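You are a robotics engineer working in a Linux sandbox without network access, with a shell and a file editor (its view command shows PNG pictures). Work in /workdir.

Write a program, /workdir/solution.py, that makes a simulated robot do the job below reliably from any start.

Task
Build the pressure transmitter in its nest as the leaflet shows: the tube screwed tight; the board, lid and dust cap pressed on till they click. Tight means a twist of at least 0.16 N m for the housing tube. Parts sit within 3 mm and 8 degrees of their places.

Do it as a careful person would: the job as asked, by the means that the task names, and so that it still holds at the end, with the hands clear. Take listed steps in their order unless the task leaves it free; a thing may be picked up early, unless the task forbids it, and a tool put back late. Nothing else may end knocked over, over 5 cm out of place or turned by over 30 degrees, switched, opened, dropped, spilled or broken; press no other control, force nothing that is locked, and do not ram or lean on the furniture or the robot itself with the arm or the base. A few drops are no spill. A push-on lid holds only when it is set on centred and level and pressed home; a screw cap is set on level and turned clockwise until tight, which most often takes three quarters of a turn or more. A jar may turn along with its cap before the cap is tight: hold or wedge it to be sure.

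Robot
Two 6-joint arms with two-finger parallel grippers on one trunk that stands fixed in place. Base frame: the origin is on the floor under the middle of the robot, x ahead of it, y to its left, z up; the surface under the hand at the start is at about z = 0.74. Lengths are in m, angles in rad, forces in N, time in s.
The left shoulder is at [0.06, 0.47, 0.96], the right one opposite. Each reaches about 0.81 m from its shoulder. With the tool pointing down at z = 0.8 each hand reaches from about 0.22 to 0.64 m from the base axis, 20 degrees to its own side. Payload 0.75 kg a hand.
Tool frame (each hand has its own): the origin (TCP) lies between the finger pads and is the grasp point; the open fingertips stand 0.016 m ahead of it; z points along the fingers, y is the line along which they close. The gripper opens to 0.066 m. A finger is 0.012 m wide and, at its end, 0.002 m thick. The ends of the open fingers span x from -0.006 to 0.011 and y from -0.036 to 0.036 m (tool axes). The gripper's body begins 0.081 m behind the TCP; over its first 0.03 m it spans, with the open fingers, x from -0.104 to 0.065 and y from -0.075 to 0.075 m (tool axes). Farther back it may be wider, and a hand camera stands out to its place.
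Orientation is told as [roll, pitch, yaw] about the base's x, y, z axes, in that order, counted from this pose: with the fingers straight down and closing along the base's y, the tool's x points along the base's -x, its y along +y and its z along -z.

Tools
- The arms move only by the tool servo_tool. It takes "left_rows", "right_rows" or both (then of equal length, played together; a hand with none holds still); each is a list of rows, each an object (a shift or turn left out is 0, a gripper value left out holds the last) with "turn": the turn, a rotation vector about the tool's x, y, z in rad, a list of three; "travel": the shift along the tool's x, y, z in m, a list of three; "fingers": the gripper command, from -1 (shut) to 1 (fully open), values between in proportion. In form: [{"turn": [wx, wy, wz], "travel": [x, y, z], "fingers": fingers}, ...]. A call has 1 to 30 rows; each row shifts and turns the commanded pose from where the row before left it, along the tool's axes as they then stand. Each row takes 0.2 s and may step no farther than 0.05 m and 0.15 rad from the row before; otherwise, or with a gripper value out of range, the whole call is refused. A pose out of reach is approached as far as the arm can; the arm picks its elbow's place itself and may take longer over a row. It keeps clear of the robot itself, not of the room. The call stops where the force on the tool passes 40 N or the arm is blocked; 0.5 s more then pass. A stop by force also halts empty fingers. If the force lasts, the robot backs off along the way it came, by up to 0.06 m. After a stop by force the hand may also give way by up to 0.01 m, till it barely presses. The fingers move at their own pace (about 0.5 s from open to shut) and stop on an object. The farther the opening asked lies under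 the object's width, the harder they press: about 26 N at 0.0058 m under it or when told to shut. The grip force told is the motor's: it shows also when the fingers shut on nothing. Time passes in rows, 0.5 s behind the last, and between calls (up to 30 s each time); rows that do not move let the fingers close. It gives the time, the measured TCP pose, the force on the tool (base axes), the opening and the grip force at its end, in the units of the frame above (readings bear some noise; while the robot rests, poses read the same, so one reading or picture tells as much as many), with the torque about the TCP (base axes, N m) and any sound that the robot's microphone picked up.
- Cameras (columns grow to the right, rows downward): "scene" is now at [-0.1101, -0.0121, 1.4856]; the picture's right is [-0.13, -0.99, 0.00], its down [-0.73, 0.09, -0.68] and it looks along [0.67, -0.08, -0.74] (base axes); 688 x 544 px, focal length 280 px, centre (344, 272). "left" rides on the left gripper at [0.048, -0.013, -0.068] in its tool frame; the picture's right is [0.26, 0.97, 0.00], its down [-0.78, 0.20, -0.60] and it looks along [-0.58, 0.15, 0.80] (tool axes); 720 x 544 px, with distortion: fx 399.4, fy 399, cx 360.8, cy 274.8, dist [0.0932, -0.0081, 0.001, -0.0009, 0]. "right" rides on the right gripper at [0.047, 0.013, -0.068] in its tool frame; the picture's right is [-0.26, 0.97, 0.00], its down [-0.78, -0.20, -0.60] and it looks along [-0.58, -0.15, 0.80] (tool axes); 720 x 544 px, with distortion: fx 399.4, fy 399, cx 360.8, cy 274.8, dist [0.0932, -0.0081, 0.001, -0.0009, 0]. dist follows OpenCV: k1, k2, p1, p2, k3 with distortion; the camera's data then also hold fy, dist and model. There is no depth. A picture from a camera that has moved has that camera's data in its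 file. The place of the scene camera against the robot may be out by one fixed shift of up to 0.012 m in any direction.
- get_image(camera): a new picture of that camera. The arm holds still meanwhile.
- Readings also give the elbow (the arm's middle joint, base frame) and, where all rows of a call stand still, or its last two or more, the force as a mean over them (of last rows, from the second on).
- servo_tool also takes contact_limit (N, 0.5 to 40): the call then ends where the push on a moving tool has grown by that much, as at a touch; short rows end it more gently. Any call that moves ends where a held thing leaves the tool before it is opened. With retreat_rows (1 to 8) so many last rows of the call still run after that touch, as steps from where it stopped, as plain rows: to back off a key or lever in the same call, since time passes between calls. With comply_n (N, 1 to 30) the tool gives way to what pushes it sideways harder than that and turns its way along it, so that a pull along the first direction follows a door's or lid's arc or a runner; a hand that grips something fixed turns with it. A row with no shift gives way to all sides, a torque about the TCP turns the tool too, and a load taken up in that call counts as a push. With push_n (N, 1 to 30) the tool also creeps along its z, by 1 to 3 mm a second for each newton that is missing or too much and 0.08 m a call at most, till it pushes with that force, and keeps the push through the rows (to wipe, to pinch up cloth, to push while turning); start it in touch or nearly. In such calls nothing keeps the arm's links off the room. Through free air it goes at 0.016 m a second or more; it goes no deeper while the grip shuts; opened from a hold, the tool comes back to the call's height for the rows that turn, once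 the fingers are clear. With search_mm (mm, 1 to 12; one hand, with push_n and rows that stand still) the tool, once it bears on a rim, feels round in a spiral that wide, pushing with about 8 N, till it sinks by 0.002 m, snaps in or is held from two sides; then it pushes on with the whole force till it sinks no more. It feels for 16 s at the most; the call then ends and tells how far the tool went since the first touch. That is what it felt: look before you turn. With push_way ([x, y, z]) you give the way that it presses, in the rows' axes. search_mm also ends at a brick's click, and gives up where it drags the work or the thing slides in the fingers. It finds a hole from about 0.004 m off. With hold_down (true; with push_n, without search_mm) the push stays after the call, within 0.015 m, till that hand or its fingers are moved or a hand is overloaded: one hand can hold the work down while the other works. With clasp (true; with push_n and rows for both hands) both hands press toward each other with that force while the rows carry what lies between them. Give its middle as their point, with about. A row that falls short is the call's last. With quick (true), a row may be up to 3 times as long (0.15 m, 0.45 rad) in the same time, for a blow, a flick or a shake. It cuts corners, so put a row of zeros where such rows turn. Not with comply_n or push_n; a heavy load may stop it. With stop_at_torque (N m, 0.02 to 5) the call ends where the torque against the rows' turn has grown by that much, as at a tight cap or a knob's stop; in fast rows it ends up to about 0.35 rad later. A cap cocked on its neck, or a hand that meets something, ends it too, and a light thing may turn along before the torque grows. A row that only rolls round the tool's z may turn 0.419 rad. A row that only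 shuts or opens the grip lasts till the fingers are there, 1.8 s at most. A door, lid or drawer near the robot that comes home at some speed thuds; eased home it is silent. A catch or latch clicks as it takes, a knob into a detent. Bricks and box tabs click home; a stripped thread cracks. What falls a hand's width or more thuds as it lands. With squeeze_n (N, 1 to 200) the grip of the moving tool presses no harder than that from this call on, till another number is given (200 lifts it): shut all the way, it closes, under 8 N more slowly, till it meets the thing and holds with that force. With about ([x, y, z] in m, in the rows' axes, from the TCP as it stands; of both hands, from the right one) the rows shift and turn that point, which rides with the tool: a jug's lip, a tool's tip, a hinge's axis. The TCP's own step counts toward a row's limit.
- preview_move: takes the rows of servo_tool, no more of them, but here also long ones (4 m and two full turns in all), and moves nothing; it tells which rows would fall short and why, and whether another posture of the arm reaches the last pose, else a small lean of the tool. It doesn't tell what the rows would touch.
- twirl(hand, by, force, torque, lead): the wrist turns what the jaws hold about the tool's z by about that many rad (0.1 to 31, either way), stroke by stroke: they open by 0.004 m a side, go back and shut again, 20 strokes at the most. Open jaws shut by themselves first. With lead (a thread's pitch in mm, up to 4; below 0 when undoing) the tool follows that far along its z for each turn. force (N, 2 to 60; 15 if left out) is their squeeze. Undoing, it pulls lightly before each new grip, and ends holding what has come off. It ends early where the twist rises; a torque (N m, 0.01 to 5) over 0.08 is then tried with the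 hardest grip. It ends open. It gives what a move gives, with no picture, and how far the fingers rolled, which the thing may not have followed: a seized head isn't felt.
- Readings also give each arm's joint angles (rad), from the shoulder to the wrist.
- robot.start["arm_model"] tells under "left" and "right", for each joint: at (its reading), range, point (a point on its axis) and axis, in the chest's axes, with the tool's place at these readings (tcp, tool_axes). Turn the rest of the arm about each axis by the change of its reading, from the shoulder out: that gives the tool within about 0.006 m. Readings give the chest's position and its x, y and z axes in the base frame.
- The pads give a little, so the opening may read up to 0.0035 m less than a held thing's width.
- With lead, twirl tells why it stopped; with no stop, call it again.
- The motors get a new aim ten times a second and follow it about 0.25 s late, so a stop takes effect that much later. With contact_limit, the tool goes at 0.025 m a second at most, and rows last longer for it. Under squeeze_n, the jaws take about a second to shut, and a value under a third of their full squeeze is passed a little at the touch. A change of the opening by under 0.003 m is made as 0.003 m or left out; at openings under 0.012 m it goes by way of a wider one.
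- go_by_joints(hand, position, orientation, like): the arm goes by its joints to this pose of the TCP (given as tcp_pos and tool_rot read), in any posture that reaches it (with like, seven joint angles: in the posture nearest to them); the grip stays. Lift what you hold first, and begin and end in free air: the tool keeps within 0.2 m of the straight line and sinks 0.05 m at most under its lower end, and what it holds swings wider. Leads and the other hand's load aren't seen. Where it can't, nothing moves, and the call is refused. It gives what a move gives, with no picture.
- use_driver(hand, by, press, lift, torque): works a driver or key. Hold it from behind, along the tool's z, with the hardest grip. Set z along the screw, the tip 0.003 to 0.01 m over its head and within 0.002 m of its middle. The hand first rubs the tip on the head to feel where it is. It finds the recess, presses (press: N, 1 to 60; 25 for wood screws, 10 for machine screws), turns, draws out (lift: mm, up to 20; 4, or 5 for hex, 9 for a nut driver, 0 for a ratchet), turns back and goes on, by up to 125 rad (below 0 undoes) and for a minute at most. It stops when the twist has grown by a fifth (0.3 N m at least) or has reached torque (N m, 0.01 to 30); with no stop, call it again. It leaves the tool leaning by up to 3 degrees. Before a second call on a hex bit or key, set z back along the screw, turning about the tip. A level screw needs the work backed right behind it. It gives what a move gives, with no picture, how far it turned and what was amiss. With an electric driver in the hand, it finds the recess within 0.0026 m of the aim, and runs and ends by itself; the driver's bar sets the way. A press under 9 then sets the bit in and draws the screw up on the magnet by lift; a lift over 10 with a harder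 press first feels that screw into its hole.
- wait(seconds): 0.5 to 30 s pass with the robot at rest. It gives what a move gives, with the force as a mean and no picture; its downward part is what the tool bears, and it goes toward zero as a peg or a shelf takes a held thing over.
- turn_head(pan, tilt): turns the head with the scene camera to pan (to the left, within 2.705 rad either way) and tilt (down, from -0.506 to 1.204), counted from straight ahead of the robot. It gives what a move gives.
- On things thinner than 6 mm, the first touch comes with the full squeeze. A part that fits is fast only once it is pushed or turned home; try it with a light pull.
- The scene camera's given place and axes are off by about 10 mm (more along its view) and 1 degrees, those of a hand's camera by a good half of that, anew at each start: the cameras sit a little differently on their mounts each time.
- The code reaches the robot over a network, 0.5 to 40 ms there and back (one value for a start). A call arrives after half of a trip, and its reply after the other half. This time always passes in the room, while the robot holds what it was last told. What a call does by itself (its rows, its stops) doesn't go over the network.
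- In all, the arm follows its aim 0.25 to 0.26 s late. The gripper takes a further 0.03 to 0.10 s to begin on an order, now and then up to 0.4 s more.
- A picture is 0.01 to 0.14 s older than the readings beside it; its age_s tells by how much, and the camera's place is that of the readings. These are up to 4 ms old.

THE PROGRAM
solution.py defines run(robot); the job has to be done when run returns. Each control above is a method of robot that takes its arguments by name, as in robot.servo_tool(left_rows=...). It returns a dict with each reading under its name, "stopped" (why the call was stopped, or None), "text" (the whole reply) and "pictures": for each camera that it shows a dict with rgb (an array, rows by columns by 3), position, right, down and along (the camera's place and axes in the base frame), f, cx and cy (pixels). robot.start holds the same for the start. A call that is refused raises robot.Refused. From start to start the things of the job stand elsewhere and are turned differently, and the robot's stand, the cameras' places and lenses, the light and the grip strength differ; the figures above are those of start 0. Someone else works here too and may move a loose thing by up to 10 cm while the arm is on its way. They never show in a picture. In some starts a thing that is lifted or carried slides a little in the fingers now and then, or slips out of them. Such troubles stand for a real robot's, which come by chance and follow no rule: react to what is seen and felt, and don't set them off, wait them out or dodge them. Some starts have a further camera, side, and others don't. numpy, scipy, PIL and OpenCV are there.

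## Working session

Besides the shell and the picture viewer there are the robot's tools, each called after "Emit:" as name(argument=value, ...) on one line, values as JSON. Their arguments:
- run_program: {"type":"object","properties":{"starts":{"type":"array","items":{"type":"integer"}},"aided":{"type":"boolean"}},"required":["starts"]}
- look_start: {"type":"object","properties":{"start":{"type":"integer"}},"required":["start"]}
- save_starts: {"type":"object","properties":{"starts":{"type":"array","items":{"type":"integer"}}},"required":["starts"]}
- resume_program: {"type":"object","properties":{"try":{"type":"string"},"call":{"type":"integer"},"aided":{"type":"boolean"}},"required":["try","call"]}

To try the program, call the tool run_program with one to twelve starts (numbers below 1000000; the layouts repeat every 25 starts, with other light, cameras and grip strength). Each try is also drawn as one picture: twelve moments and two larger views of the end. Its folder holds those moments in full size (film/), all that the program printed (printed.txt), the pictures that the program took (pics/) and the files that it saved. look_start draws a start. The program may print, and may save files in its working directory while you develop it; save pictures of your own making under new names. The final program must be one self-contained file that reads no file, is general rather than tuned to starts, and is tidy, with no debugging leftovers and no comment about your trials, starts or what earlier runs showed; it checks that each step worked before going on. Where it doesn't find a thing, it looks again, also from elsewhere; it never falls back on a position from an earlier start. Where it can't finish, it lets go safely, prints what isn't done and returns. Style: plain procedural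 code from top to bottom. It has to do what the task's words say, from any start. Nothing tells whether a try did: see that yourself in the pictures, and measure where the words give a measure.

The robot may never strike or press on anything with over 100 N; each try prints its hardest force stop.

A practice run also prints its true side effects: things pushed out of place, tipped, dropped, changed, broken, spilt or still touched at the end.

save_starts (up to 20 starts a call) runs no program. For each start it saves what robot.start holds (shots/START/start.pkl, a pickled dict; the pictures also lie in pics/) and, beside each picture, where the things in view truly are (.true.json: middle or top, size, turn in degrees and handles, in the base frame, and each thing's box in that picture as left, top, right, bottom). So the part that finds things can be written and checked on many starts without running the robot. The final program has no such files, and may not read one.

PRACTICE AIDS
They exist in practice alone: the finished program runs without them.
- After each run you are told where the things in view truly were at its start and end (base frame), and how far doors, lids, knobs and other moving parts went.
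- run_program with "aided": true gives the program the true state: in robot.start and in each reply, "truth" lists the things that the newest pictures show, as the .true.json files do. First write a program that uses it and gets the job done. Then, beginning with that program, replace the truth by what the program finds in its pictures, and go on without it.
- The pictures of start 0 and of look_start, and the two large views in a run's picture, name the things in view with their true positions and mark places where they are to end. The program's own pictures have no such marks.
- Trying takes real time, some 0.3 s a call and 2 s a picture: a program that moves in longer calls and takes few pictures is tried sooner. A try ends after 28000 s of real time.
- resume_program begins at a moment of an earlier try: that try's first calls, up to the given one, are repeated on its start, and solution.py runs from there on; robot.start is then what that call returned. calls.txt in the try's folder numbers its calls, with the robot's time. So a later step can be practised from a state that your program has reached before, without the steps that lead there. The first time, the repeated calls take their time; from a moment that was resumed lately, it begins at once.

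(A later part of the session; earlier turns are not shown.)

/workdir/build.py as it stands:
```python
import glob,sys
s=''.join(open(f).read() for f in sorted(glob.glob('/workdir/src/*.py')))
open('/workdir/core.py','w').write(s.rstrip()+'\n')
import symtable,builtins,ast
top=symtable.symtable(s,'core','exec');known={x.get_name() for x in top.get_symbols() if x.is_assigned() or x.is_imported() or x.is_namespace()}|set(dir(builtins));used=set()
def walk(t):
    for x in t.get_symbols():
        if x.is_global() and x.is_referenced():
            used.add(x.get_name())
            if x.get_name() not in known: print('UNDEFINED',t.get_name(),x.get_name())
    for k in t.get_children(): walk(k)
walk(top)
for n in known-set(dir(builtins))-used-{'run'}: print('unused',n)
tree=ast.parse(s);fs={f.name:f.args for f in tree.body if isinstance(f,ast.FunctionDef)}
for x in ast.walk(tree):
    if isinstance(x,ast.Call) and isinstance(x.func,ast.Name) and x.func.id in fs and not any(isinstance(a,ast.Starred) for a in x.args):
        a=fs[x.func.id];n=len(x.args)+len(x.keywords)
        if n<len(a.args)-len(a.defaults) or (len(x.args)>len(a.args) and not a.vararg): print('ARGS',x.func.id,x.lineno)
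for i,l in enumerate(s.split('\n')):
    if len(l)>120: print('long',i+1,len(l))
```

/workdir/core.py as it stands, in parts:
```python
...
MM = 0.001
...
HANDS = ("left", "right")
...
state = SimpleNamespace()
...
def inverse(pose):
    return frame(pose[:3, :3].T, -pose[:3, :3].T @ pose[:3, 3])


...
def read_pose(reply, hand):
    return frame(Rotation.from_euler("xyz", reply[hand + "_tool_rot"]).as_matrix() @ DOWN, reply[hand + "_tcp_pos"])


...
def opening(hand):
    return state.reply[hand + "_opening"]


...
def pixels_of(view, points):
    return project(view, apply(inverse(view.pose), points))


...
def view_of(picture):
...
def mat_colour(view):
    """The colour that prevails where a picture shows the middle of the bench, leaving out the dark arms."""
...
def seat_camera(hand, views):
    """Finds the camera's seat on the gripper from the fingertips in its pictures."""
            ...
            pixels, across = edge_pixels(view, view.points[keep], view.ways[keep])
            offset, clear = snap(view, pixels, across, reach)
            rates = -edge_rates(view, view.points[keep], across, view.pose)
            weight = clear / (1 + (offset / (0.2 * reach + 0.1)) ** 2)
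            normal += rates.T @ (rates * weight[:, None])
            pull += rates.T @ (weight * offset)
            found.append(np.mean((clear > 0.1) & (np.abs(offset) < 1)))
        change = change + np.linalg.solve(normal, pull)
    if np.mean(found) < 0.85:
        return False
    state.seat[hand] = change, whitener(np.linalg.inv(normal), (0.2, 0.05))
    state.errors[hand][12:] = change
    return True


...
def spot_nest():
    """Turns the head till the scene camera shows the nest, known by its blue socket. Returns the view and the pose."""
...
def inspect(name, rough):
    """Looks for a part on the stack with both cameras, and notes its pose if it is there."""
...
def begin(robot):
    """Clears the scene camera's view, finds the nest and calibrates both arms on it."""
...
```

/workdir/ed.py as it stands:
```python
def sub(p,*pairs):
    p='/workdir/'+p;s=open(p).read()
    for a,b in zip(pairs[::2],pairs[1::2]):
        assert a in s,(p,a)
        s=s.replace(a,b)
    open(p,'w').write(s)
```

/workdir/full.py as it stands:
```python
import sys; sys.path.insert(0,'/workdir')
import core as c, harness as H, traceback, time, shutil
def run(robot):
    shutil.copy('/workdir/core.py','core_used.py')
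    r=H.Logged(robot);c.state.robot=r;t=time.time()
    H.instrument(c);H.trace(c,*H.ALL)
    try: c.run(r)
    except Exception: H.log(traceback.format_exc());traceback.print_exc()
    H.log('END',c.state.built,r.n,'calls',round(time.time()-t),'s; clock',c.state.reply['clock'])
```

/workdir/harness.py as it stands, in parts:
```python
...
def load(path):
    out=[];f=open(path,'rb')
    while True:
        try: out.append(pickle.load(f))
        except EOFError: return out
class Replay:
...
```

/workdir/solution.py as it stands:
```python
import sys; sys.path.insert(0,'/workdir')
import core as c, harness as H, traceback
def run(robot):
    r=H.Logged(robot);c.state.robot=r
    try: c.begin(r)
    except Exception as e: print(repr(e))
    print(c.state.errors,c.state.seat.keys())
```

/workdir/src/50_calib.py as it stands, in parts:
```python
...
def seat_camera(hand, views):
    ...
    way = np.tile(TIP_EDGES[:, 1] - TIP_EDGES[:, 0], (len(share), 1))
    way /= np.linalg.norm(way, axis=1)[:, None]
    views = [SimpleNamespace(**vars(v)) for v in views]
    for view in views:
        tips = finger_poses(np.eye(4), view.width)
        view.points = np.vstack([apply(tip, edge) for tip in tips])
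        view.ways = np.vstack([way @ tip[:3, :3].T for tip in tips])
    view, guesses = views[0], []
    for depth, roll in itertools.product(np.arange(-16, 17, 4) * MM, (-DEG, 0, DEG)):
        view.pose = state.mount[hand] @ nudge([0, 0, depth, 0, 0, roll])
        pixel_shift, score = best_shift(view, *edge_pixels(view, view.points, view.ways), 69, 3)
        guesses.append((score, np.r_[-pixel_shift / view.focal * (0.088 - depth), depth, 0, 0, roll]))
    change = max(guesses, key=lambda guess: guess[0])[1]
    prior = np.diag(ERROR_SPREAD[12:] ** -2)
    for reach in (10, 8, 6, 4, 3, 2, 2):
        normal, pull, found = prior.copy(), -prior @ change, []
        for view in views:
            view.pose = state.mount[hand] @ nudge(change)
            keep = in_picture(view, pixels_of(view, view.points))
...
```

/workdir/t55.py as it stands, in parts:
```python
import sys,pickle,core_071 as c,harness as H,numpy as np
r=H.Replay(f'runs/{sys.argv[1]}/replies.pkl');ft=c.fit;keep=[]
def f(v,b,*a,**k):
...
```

Emit:
run_program(starts=[179], aided=true)

```text
start 179: the program ran to its end; ended at 50 s after 24 calls; force stops 0; side effects: none; picture: runs/081_start179/film.png
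truly, at the start (base frame, m): pressure port middle [0.465, 0.311, 0.766], turned 5.0 degrees; sealing gasket middle [0.556, 0.26, 0.772], turned -84.0 degrees; measuring cell middle [0.65, 0.239, 0.747], turned 136.0 degrees; board carrier middle [0.558, 0.391, 0.752], turned -36.0 degrees; circuit board middle [0.559, 0.225, 0.781], turned -84.0 degrees; housing tube middle [0.474, 0.115, 0.761], turned -97.0 degrees; connector lid middle [0.375, -0.188, 0.754], turned 160.0 degrees; dust cap middle [0.607, -0.261, 0.748], turned -76.0 degrees; parts holder middle [0.555, 0.269, 0.757], turned -84.0 degrees
truly, at the end (base frame, m): pressure port middle [0.465, 0.311, 0.766], turned 5.0 degrees; sealing gasket middle [0.556, 0.26, 0.772], turned -84.0 degrees; measuring cell middle [0.65, 0.239, 0.747], turned 136.0 degrees; board carrier middle [0.558, 0.391, 0.752], turned -36.0 degrees; circuit board middle [0.559, 0.225, 0.781], turned -84.0 degrees; housing tube middle [0.474, 0.115, 0.761], turned -97.0 degrees; connector lid middle [0.375, -0.188, 0.754], turned 160.0 degrees; dust cap middle [0.607, -0.261, 0.748], turned -76.0 degrees; parts holder middle [0.555, 0.269, 0.757], turned -84.0 degrees
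Stuck('the left arm could not be calibrated on the nest')
{'left': array([-0.  ,  0.  , -0.01, -0.01, -0.03,  0.09, -0.  , -0.  ,  0.  , -0.  , -0.  , -0.  ,  0.  , -0.01,  0.02,  0.  ,  0.01,  0.01]), 'right': array([-0., -0.,  0., -0., -0., -0.,  0., -0., -0.,  0.,  0.,  0., -0.,  0., -0., -0., -0.,  0.])} dict_keys([])
```

```bash
cd /workdir && cp fallback_080.py solution.py && cat > t61.py <<'E'
"""fingertip fit of a logged run, drawn"""
import sys,pickle,core as c,harness as H,numpy as np,cv2,inspect
from core import *
src=inspect.getsource(c.seat_camera).replace("    if np.mean(found) <","    report(guesses,change,found,views)\n    if np.mean(found) <")
ims=[]
def report(g,ch,found,views):
    g=sorted(g,key=lambda x:-x[0]);print([(round(float(s),2),(x*1000).round(1).tolist()) for s,x in g[:3]],'\n  ->',ch*1000,np.round(found,2))
    for v in views:
        im=v.rgb[...,::-1].copy()
        for q in pixels_of(v,v.points): cv2.circle(im,(int(round(q[0])),int(round(q[1]))),1,(0,255,255),-1)
        ims.append(im[::-1,::-1])
c.report=report;exec(src,vars(c))
try: c.begin(H.Replay(f'runs/{sys.argv[1]}/replies.pkl'))
except BaseException as e: print(repr(e))
cv2.imwrite('v/a.png',np.hstack(ims[:2]))
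E
python3 t61.py 081_start179
```

```text
Traceback (most recent call last):
  File "/workdir/t61.py", line 4, in <module>
    src=inspect.getsource(c.seat_camera).replace("    if np.mean(found) <","    report(guesses,change,found,views)\n    if np.mean(found) <")
        ^^^^^^^^^^^^^^^^^
AttributeError: 'function' object has no attribute 'getsource'
```

View /workdir/v/a.png

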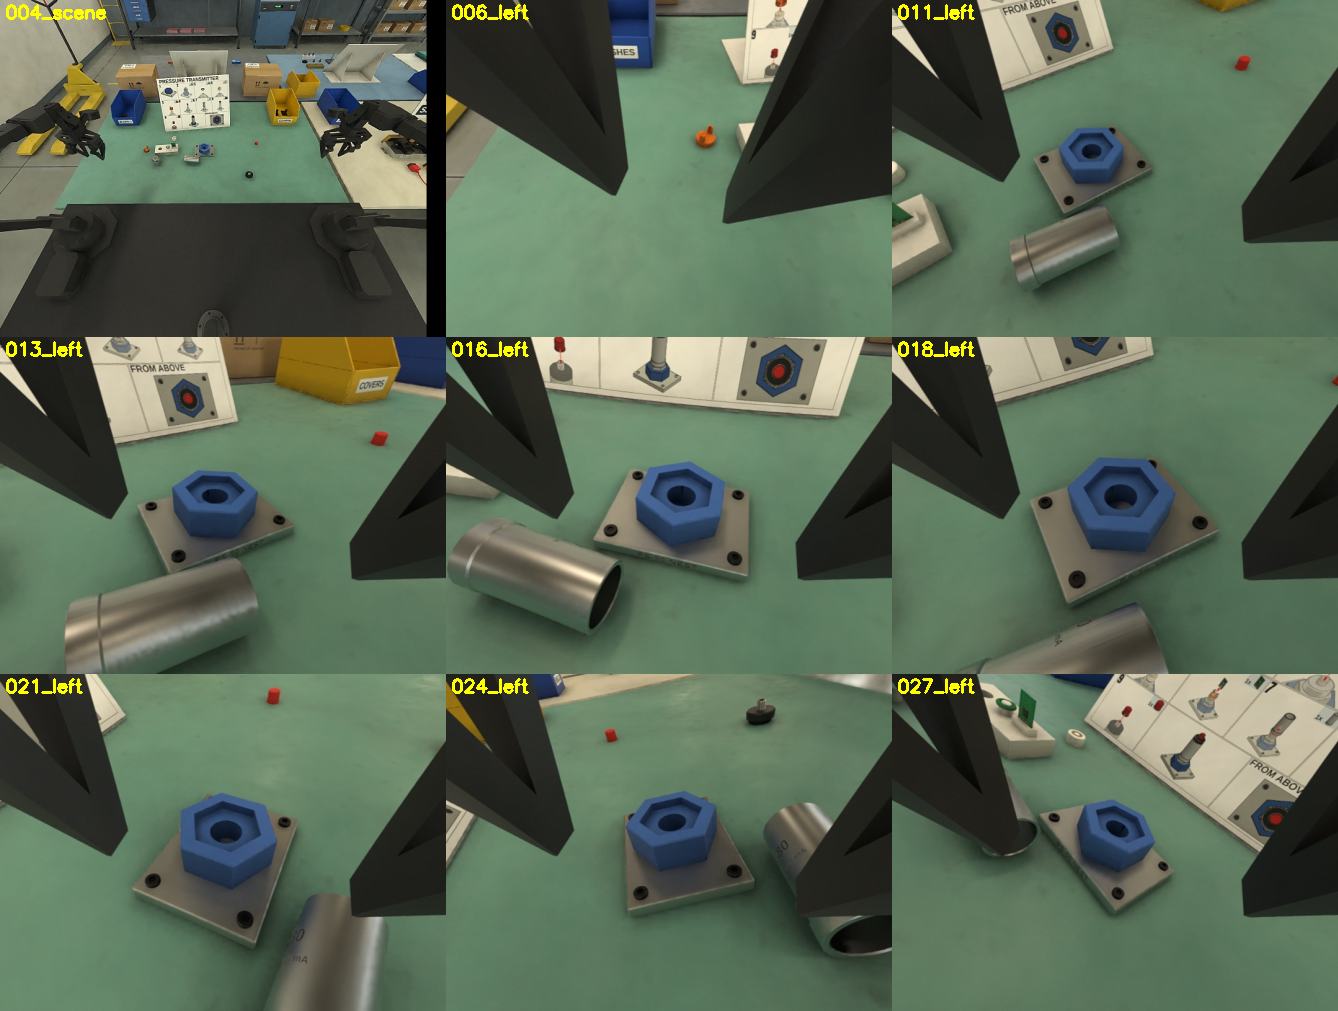

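```bash
cd /workdir && sed -i 's/,cv2,inspect/,cv2,inspect as I/; s/inspect.getsource/I.getsource/' t61.py && python3 t61.py 081_start179 | head -8; python3 - <<'E'
import pickle,glob,numpy as np
np.set_printoptions(precision=1,suppress=True,linewidth=200)
E={}
for f in glob.glob('/workdir/runs/0[4-7]*/ck_stock.pkl'):
    n,d=pickle.load(open(f,'rb'));E[f.split('start')[1]]=[d['errors'][h] for h in('left','right')]
E=np.array(list(E.values())).reshape(-1,18)*1000
print(len(E));print('mean',E.mean(0));print('sd',E.std(0));print('min',E.min(0));print('max',E.max(0))
E
```

```text
[(0.45, [1.1, -4.3, 16.0, 0.0, 0.0, -17.5]), (0.44, [4.6, -2.3, 12.0, 0.0, 0.0, 17.5]), (0.43, [4.3, -3.8, 16.0, 0.0, 0.0, 17.5])] 
  -> [  1.09  -3.74  17.09   4.08  -4.57 -29.65] [0.36 0.11]
[(0.46, [-1.1, -4.9, 16.0, 0.0, 0.0, -17.5]), (0.42, [7.0, -2.7, 16.0, 0.0, 0.0, 17.5]), (0.41, [-1.1, -5.4, 16.0, 0.0, 0.0, 0.0])] 
  -> [  3.11  -4.73  19.    13.75 -34.8    2.24] [0.41 0.19 0.44]
[(0.46, [-1.1, -4.9, 16.0, 0.0, 0.0, -17.5]), (0.42, [7.0, -2.7, 16.0, 0.0, 0.0, 17.5]), (0.42, [-1.1, -5.4, 16.0, 0.0, 0.0, 0.0])] 
  -> [  3.09  -4.75  17.57  12.02 -40.95   2.3 ] [0.4  0.18 0.48]
[(0.46, [-1.1, -4.9, 16.0, 0.0, 0.0, -17.5]), (0.45, [9.7, -2.9, 12.0, 0.0, 0.0, -17.5]), (0.45, [-4.2, -4.8, 8.0, 0.0, 0.0, 0.0])] 
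  -> [  3.13  -4.73  18.8   13.53 -35.89   2.19] [0.42 0.2  0.46]
242
mean [  0.9   1.7  -1.7  -3.5 -12.1   7.2  -0.   -6.   -2.4   0.5   0.5  -0.   -0.3   0.4   0.2   0.5   0.7  -0.1]
sd [12.2  4.   5.7 28.8 25.3 43.3  0.   5.4  2.9  1.2  4.3  0.   3.8  3.3  6.5  6.2  6.3  5.7]
min [-34.4 -10.3 -14.6 -54.7 -74.2 -78.6  -0.  -19.5 -12.1  -2.1 -14.9  -0.   -8.2  -8.5 -14.9 -19.  -18.2 -13. ]
max [ 28.9  10.1  14.5  61.4  45.9 107.2   0.   15.6   5.5   3.8  13.6   0.   10.1   8.5  16.3  17.   15.5  15.8]
```

```bash
cd /workdir && python3 - <<'E'
from ed import sub
sub('src/50_calib.py',"np.arange(-16, 17, 4) * MM","np.arange(-30, 31, 3) * MM","view.ways), 69, 3)","view.ways), 99, 3)")
E
python3 build.py; time python3 t61.py 081_start179 | head -8; for r in 079_start161 079_start165 079_start170; do python3 t61.py $r | grep -e '->'; python3 -c "
import pickle,numpy as np
n,d=pickle.load(open('runs/$r/ck_stock.pkl','rb'));print('   old',[(d['seat'][h][0]*1000).round(2) for h in d['seat']])"; done; python3 t61.py 081_start179 >/dev/null
```

```text
[(0.56, [2.4, -5.8, 24.0, 0.0, 0.0, 0.0]), (0.52, [2.4, -6.3, 24.0, 0.0, 0.0, 17.5]), (0.51, [2.4, -5.3, 24.0, 0.0, 0.0, -17.5])] 
  -> [ 1.45 -6.14 25.6  -0.97 13.93 -0.98] [1. 1.]
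SystemExit('end of log')
  -> [-3.32 -1.01  2.08  6.21 -9.68 -7.75] [1. 1.]
  -> [ 0.39 -1.62  0.3   6.13 -5.32 -4.05] [1.   0.99]
   old [array([-3.32, -1.01,  2.08,  6.21, -9.68, -7.75]), array([ 0.39, -1.62,  0.3 ,  6.13, -5.32, -4.05])]
  -> [ 0.57  1.88 -5.15 -4.08  9.96  2.43] [1. 1.]
  -> [ 1.13  7.17  8.61 -4.81  5.15  0.59] [1.   0.99]
   old [array([ 0.57,  1.88, -5.15, -4.07,  9.97,  2.43]), array([ 1.13,  7.17,  8.61, -4.79,  5.14,  0.59])]
  -> [ 3.18 -1.59 -9.31 -3.63  5.29 -5.27] [1. 1.]
  -> [  3.99   3.44 -11.05   4.58   3.65  -1.59] [1. 1.]
   old [array([ 3.17, -1.59, -9.31, -3.61,  5.31, -5.25]), array([  3.99,   3.44, -11.05,   4.58,   3.65,  -1.59])]
real	0m11.277s
user	0m12.748s
sys	0m0.483s
```

View /workdir/v/a.png

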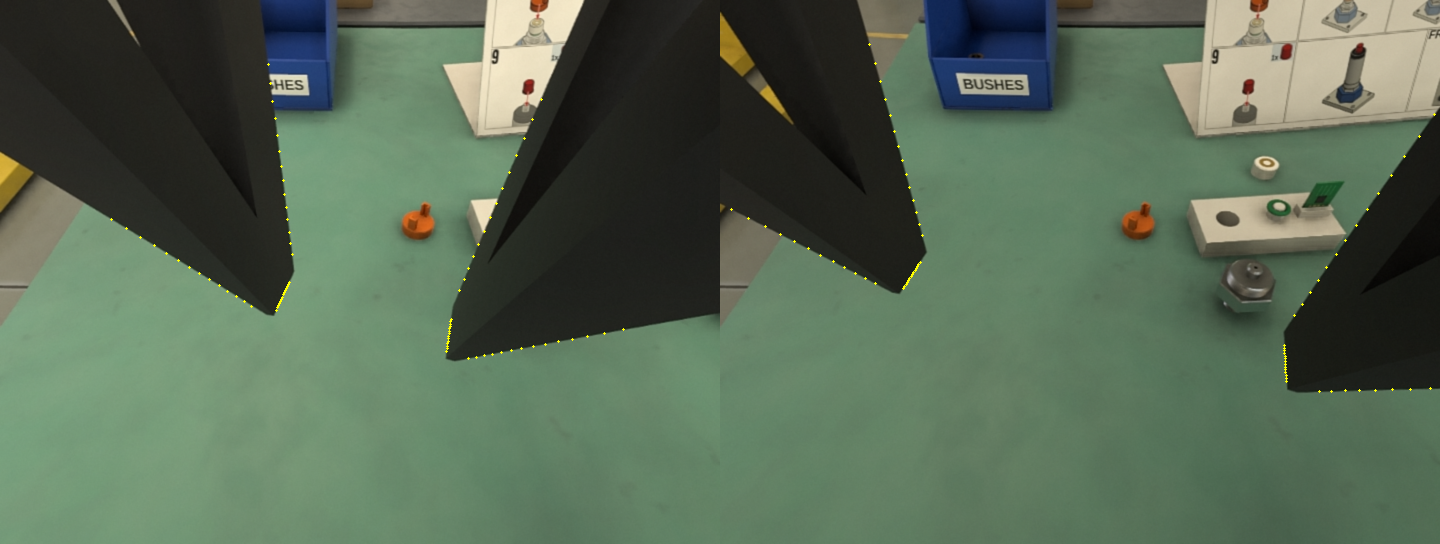

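```bash
cd /workdir && python3 - <<'E'
from ed import sub
sub('src/50_calib.py',"np.arange(-30, 31, 3) * MM","np.arange(-36, 37, 3) * MM")
E
python3 build.py; ls shots | tr '\n' ' '; cat nests.json | head -c 400; df -h /workdir | tail -1
```

```text
0 1 10 11 12 13 14 15 16 17 18 19 2 20 21 22 23 24 3 4 5 6 7 8 9 {"0": [0.4581792529106734, 0.009137262704738199], "1": [0.4326927996364551, -0.01055683079557111], "2": [0.5082179227562098, 0.10703554729157466], "3": [0.45896376304317826, -0.07514309460261286], "4": [0.5401965681829889, 0.05298816400465574], "5": [0.44918333812718203, 0.06077134114193718], "6": [0.4253664025976556, 0.025345069752147738], "7": [0.5181108277524848, -0.011588669670875133], "8": [0/dev/vda        252G   18G   64G  23% /
```

Emit:
save_starts(starts=[5000,5001,5002,5003,5004,5005,5006,5007,5008,5009,5010,5011,5012,5013,5014,5015,5016,5017,5018,5019])

```text
shots/5000: start.pkl, pics/000_scene.true.json, pics/000_right.true.json, pics/000_left.true.json
shots/5001: start.pkl, pics/000_scene.true.json, pics/000_right.true.json, pics/000_left.true.json
shots/5002: start.pkl, pics/000_scene.true.json, pics/000_right.true.json, pics/000_left.true.json
shots/5003: start.pkl, pics/000_scene.true.json, pics/000_right.true.json, pics/000_left.true.json
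shots/5004: start.pkl, pics/000_scene.true.json, pics/000_right.true.json, pics/000_left.true.json
shots/5005: start.pkl, pics/000_scene.true.json, pics/000_right.true.json, pics/000_left.true.json
shots/5006: start.pkl, pics/000_scene.true.json, pics/000_right.true.json, pics/000_left.true.json
shots/5007: start.pkl, pics/000_scene.true.json, pics/000_right.true.json, pics/000_left.true.json
shots/5008: start.pkl, pics/000_scene.true.json, pics/000_right.true.json, pics/000_left.true.json
shots/5009: start.pkl, pics/000_scene.true.json, pics/000_right.true.json, pics/000_left.true.json
shots/5010: start.pkl, pics/000_scene.true.json, pics/000_right.true.json, pics/000_left.true.json
shots/5011: start.pkl, pics/000_scene.true.json, pics/000_right.true.json, pics/000_left.true.json
shots/5012: start.pkl, pics/000_scene.true.json, pics/000_right.true.json, pics/000_left.true.json
shots/5013: start.pkl, pics/000_scene.true.json, pics/000_right.true.json, pics/000_left.true.json
shots/5014: start.pkl, pics/000_scene.true.json, pics/000_right.true.json, pics/000_left.true.json
shots/5015: start.pkl, pics/000_scene.true.json, pics/000_right.true.json, pics/000_left.true.json
shots/5016: start.pkl, pics/000_scene.true.json, pics/000_right.true.json, pics/000_left.true.json
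shots/5017: start.pkl, pics/000_scene.true.json, pics/000_right.true.json, pics/000_left.true.json
shots/5018: start.pkl, pics/000_scene.true.json, pics/000_right.true.json, pics/000_left.true.json
shots/5019: start.pkl, pics/000_scene.true.json, pics/000_right.true.json, pics/000_left.true.json
```

Emit:
save_starts(starts=[5020,5021,5022,5023,5024,5025,5026,5027,5028,5029,5030,5031,5032,5033,5034,5035,5036,5037,5038,5039])

```text
shots/5020: start.pkl, pics/000_scene.true.json, pics/000_right.true.json, pics/000_left.true.json
shots/5021: start.pkl, pics/000_scene.true.json, pics/000_right.true.json, pics/000_left.true.json
shots/5022: start.pkl, pics/000_scene.true.json, pics/000_right.true.json, pics/000_left.true.json
shots/5023: start.pkl, pics/000_scene.true.json, pics/000_right.true.json, pics/000_left.true.json
shots/5024: start.pkl, pics/000_scene.true.json, pics/000_right.true.json, pics/000_left.true.json
shots/5025: start.pkl, pics/000_scene.true.json, pics/000_right.true.json, pics/000_left.true.json
shots/5026: start.pkl, pics/000_scene.true.json, pics/000_right.true.json, pics/000_left.true.json
shots/5027: start.pkl, pics/000_scene.true.json, pics/000_right.true.json, pics/000_left.true.json
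shots/5028: start.pkl, pics/000_scene.true.json, pics/000_right.true.json, pics/000_left.true.json
shots/5029: start.pkl, pics/000_scene.true.json, pics/000_right.true.json, pics/000_left.true.json
shots/5030: start.pkl, pics/000_scene.true.json, pics/000_right.true.json, pics/000_left.true.json
shots/5031: start.pkl, pics/000_scene.true.json, pics/000_right.true.json, pics/000_left.true.json
shots/5032: start.pkl, pics/000_scene.true.json, pics/000_right.true.json, pics/000_left.true.json
shots/5033: start.pkl, pics/000_scene.true.json, pics/000_right.true.json, pics/000_left.true.json
shots/5034: start.pkl, pics/000_scene.true.json, pics/000_right.true.json, pics/000_left.true.json
shots/5035: start.pkl, pics/000_scene.true.json, pics/000_right.true.json, pics/000_left.true.json
shots/5036: start.pkl, pics/000_scene.true.json, pics/000_right.true.json, pics/000_left.true.json
shots/5037: start.pkl, pics/000_scene.true.json, pics/000_right.true.json, pics/000_left.true.json
shots/5038: start.pkl, pics/000_scene.true.json, pics/000_right.true.json, pics/000_left.true.json
shots/5039: start.pkl, pics/000_scene.true.json, pics/000_right.true.json, pics/000_left.true.json
```

Emit:
save_starts(starts=[5040,5041,5042,5043,5044,5045,5046,5047,5048,5049,5050,5051,5052,5053,5054,5055,5056,5057,5058,5059])

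```text
shots/5040: start.pkl, pics/000_scene.true.json, pics/000_right.true.json, pics/000_left.true.json
shots/5041: start.pkl, pics/000_scene.true.json, pics/000_right.true.json, pics/000_left.true.json
shots/5042: start.pkl, pics/000_scene.true.json, pics/000_right.true.json, pics/000_left.true.json
shots/5043: start.pkl, pics/000_scene.true.json, pics/000_right.true.json, pics/000_left.true.json
shots/5044: start.pkl, pics/000_scene.true.json, pics/000_right.true.json, pics/000_left.true.json
shots/5045: start.pkl, pics/000_scene.true.json, pics/000_right.true.json, pics/000_left.true.json
shots/5046: start.pkl, pics/000_scene.true.json, pics/000_right.true.json, pics/000_left.true.json
shots/5047: start.pkl, pics/000_scene.true.json, pics/000_right.true.json, pics/000_left.true.json
shots/5048: start.pkl, pics/000_scene.true.json, pics/000_right.true.json, pics/000_left.true.json
shots/5049: start.pkl, pics/000_scene.true.json, pics/000_right.true.json, pics/000_left.true.json
shots/5050: start.pkl, pics/000_scene.true.json, pics/000_right.true.json, pics/000_left.true.json
shots/5051: start.pkl, pics/000_scene.true.json, pics/000_right.true.json, pics/000_left.true.json
shots/5052: start.pkl, pics/000_scene.true.json, pics/000_right.true.json, pics/000_left.true.json
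shots/5053: start.pkl, pics/000_scene.true.json, pics/000_right.true.json, pics/000_left.true.json
shots/5054: start.pkl, pics/000_scene.true.json, pics/000_right.true.json, pics/000_left.true.json
shots/5055: start.pkl, pics/000_scene.true.json, pics/000_right.true.json, pics/000_left.true.json
shots/5056: start.pkl, pics/000_scene.true.json, pics/000_right.true.json, pics/000_left.true.json
shots/5057: start.pkl, pics/000_scene.true.json, pics/000_right.true.json, pics/000_left.true.json
shots/5058: start.pkl, pics/000_scene.true.json, pics/000_right.true.json, pics/000_left.true.json
shots/5059: start.pkl, pics/000_scene.true.json, pics/000_right.true.json, pics/000_left.true.json
```

Emit:
save_starts(starts=[5060,5061,5062,5063,5064,5065,5066,5067,5068,5069,5070,5071,5072,5073,5074,5075,5076,5077,5078,5079])

```text
shots/5060: start.pkl, pics/000_scene.true.json, pics/000_right.true.json, pics/000_left.true.json
shots/5061: start.pkl, pics/000_scene.true.json, pics/000_right.true.json, pics/000_left.true.json
shots/5062: start.pkl, pics/000_scene.true.json, pics/000_right.true.json, pics/000_left.true.json
shots/5063: start.pkl, pics/000_scene.true.json, pics/000_right.true.json, pics/000_left.true.json
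shots/5064: start.pkl, pics/000_scene.true.json, pics/000_right.true.json, pics/000_left.true.json
shots/5065: start.pkl, pics/000_scene.true.json, pics/000_right.true.json, pics/000_left.true.json
shots/5066: start.pkl, pics/000_scene.true.json, pics/000_right.true.json, pics/000_left.true.json
shots/5067: start.pkl, pics/000_scene.true.json, pics/000_right.true.json, pics/000_left.true.json
shots/5068: start.pkl, pics/000_scene.true.json, pics/000_right.true.json, pics/000_left.true.json
shots/5069: start.pkl, pics/000_scene.true.json, pics/000_right.true.json, pics/000_left.true.json
shots/5070: start.pkl, pics/000_scene.true.json, pics/000_right.true.json, pics/000_left.true.json
shots/5071: start.pkl, pics/000_scene.true.json, pics/000_right.true.json, pics/000_left.true.json
shots/5072: start.pkl, pics/000_scene.true.json, pics/000_right.true.json, pics/000_left.true.json
shots/5073: start.pkl, pics/000_scene.true.json, pics/000_right.true.json, pics/000_left.true.json
shots/5074: start.pkl, pics/000_scene.true.json, pics/000_right.true.json, pics/000_left.true.json
shots/5075: start.pkl, pics/000_scene.true.json, pics/000_right.true.json, pics/000_left.true.json
shots/5076: start.pkl, pics/000_scene.true.json, pics/000_right.true.json, pics/000_left.true.json
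shots/5077: start.pkl, pics/000_scene.true.json, pics/000_right.true.json, pics/000_left.true.json
shots/5078: start.pkl, pics/000_scene.true.json, pics/000_right.true.json, pics/000_left.true.json
shots/5079: start.pkl, pics/000_scene.true.json, pics/000_right.true.json, pics/000_left.true.json
```

Emit:
save_starts(starts=[5080,5081,5082,5083,5084,5085,5086,5087,5088,5089,5090,5091,5092,5093,5094,5095,5096,5097,5098,5099])

```text
shots/5080: start.pkl, pics/000_scene.true.json, pics/000_right.true.json, pics/000_left.true.json
shots/5081: start.pkl, pics/000_scene.true.json, pics/000_right.true.json, pics/000_left.true.json
shots/5082: start.pkl, pics/000_scene.true.json, pics/000_right.true.json, pics/000_left.true.json
shots/5083: start.pkl, pics/000_scene.true.json, pics/000_right.true.json, pics/000_left.true.json
shots/5084: start.pkl, pics/000_scene.true.json, pics/000_right.true.json, pics/000_left.true.json
shots/5085: start.pkl, pics/000_scene.true.json, pics/000_right.true.json, pics/000_left.true.json
shots/5086: start.pkl, pics/000_scene.true.json, pics/000_right.true.json, pics/000_left.true.json
shots/5087: start.pkl, pics/000_scene.true.json, pics/000_right.true.json, pics/000_left.true.json
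shots/5088: start.pkl, pics/000_scene.true.json, pics/000_right.true.json, pics/000_left.true.json
shots/5089: start.pkl, pics/000_scene.true.json, pics/000_right.true.json, pics/000_left.true.json
shots/5090: start.pkl, pics/000_scene.true.json, pics/000_right.true.json, pics/000_left.true.json
shots/5091: start.pkl, pics/000_scene.true.json, pics/000_right.true.json, pics/000_left.true.json
shots/5092: start.pkl, pics/000_scene.true.json, pics/000_right.true.json, pics/000_left.true.json
shots/5093: start.pkl, pics/000_scene.true.json, pics/000_right.true.json, pics/000_left.true.json
shots/5094: start.pkl, pics/000_scene.true.json, pics/000_right.true.json, pics/000_left.true.json
shots/5095: start.pkl, pics/000_scene.true.json, pics/000_right.true.json, pics/000_left.true.json
shots/5096: start.pkl, pics/000_scene.true.json, pics/000_right.true.json, pics/000_left.true.json
shots/5097: start.pkl, pics/000_scene.true.json, pics/000_right.true.json, pics/000_left.true.json
shots/5098: start.pkl, pics/000_scene.true.json, pics/000_right.true.json, pics/000_left.true.json
shots/5099: start.pkl, pics/000_scene.true.json, pics/000_right.true.json, pics/000_left.true.json
```

```bash
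cd /workdir && cat > t62.py <<'E'
"""camera outliers among saved starts"""
import sys,pickle,core as c,numpy as np,cv2,json
from core import *
class R:
    def __init__(s,st): s.st=st
    def turn_head(s,**k): pass
    def get_image(s,camera): return s.st
for n in sys.argv[1:]:
    st=pickle.load(open(f'shots/{n}/start.pkl','rb'));o={'n':int(n)}
    vars(state).update(robot=R(st),reply=st,things={},scene_shift=np.zeros(3),seat={},errors={h:np.zeros(18) for h in HANDS},mount={h:inverse(read_pose(st,h))@view_of(st['pictures'][h]).pose for h in HANDS})
    for h in (*HANDS,'scene'):
        v=view_of(st['pictures'][h]);m=mat_colour(v);o[h+'_mat']=m.tolist()
        g=v.rgb.astype(np.float32);o[h+'_noise']=float(np.median(np.abs(g-cv2.GaussianBlur(g,(0,0),1.5))))
        if h!='scene':
            v.width=opening(h);o[h+'_ok']=seat_camera(h,[v]);o[h]=(state.errors[h][12:]*1000).tolist()
    try: o['nest']=spot_nest()[1][:2,3].tolist()
    except Stuck: o['nest']=None
    print(json.dumps(o),flush=True)
E
seq 5000 5099 | OMP_NUM_THREADS=1 timeout 560 xargs -P2 -n10 python3 t62.py > v/outl.json; wc -l v/outl.json
```

```text
100 v/outl.json
```

```bash
cd /workdir && python3 - <<'E'
import json,numpy as np
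np.set_printoptions(precision=2,suppress=True,linewidth=200)
D=sorted((json.loads(l) for l in open('v/outl.json')),key=lambda o:o['n'])
print('tip fit failed',[(o['n'],h) for o in D for h in('left','right') if not o[h+'_ok']])
print('no nest',[o['n'] for o in D if not o['nest']])
def top(lab,items):
    s=sorted(items);print(lab,[(round(a,2),b) for a,b in s[:2]],round(s[len(s)//2][0],2),[(round(a,2),b) for a,b in s[-2:]])
for i in range(3): top('cam%d'%i,[(o[h][i],o['n']) for o in D for h in('left','right')])
med={k:np.median([o['nest'] for o in D if o['nest'] and o['n']%25==k],0) for k in range(25)}
top('nest off',[(float(np.linalg.norm(o['nest']-np.round(med[o['n']%25]/.05)*.05)*1000),o['n']) for o in D if o['nest']])
for hs in(('left','right'),('scene',)):
    top('bright',[(o[h+'_mat'][1],o['n']) for o in D for h in hs]);top('r/g',[(o[h+'_mat'][0]/o[h+'_mat'][1],o['n']) for o in D for h in hs]);top('b/g',[(o[h+'_mat'][2]/o[h+'_mat'][1],o['n']) for o in D for h in hs]);top('noise',[(o[h+'_noise'],o['n']) for o in D for h in hs])
E
```

```text
tip fit failed [(5008, 'right'), (5019, 'right'), (5026, 'right'), (5039, 'right'), (5046, 'right'), (5055, 'right'), (5061, 'right'), (5083, 'right'), (5093, 'left'), (5096, 'right')]
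no nest []
cam0 [(-9.46, 5096), (-9.41, 5023)] 0.0 [(8.0, 5028), (8.93, 5090)]
cam1 [(-6.67, 5065), (-6.34, 5042)] 0.56 [(7.89, 5025), (10.68, 5032)]
cam2 [(-17.28, 5064), (-15.88, 5087)] 0.0 [(14.41, 5068), (19.52, 5021)]
nest off [(2.83, 5059), (2.83, 5044)] 15.0 [(42.2, 5009), (45.28, 5099)]
bright [(72.27, 5065), (88.29, 5085)] 126.36 [(160.93, 5040), (174.29, 5061)]
r/g [(0.66, 5031), (0.67, 5018)] 0.73 [(0.79, 5060), (0.79, 5032)]
b/g [(0.76, 5032), (0.77, 5011)] 0.82 [(0.88, 5044), (0.89, 5084)]
noise [(0.46, 5059), (0.49, 5045)] 0.88 [(1.71, 5014), (1.74, 5075)]
bright [(109.1, 5059), (109.95, 5049)] 143.76 [(170.64, 5044), (172.11, 5053)]
r/g [(0.67, 5042), (0.67, 5009)] 0.73 [(0.78, 5073), (0.79, 5099)]
b/g [(0.77, 5032), (0.77, 5094)] 0.83 [(0.89, 5079), (0.89, 5042)]
noise [(0.62, 5013), (0.63, 5096)] 1.18 [(2.17, 5071), (2.25, 5005)]
```

```bash
cd /workdir && cp full.py solution.py && cp core.py core_082.py && python3 - <<'E'
import cv2,numpy as np
L=[(5008,'right'),(5019,'right'),(5026,'right'),(5039,'right'),(5046,'right'),(5055,'right'),(5061,'right'),(5083,'right'),(5093,'left'),(5096,'right')]
ims=[cv2.resize(cv2.imread(f'shots/{n}/pics/000_{h}.png')[::-1,::-1],None,fx=.33,fy=.33,interpolation=cv2.INTER_AREA) for n,h in L]
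cv2.imwrite('v/a.png',np.vstack([np.hstack(ims[:5]),np.hstack(ims[5:])]))
E
```

```text
(no output)
```

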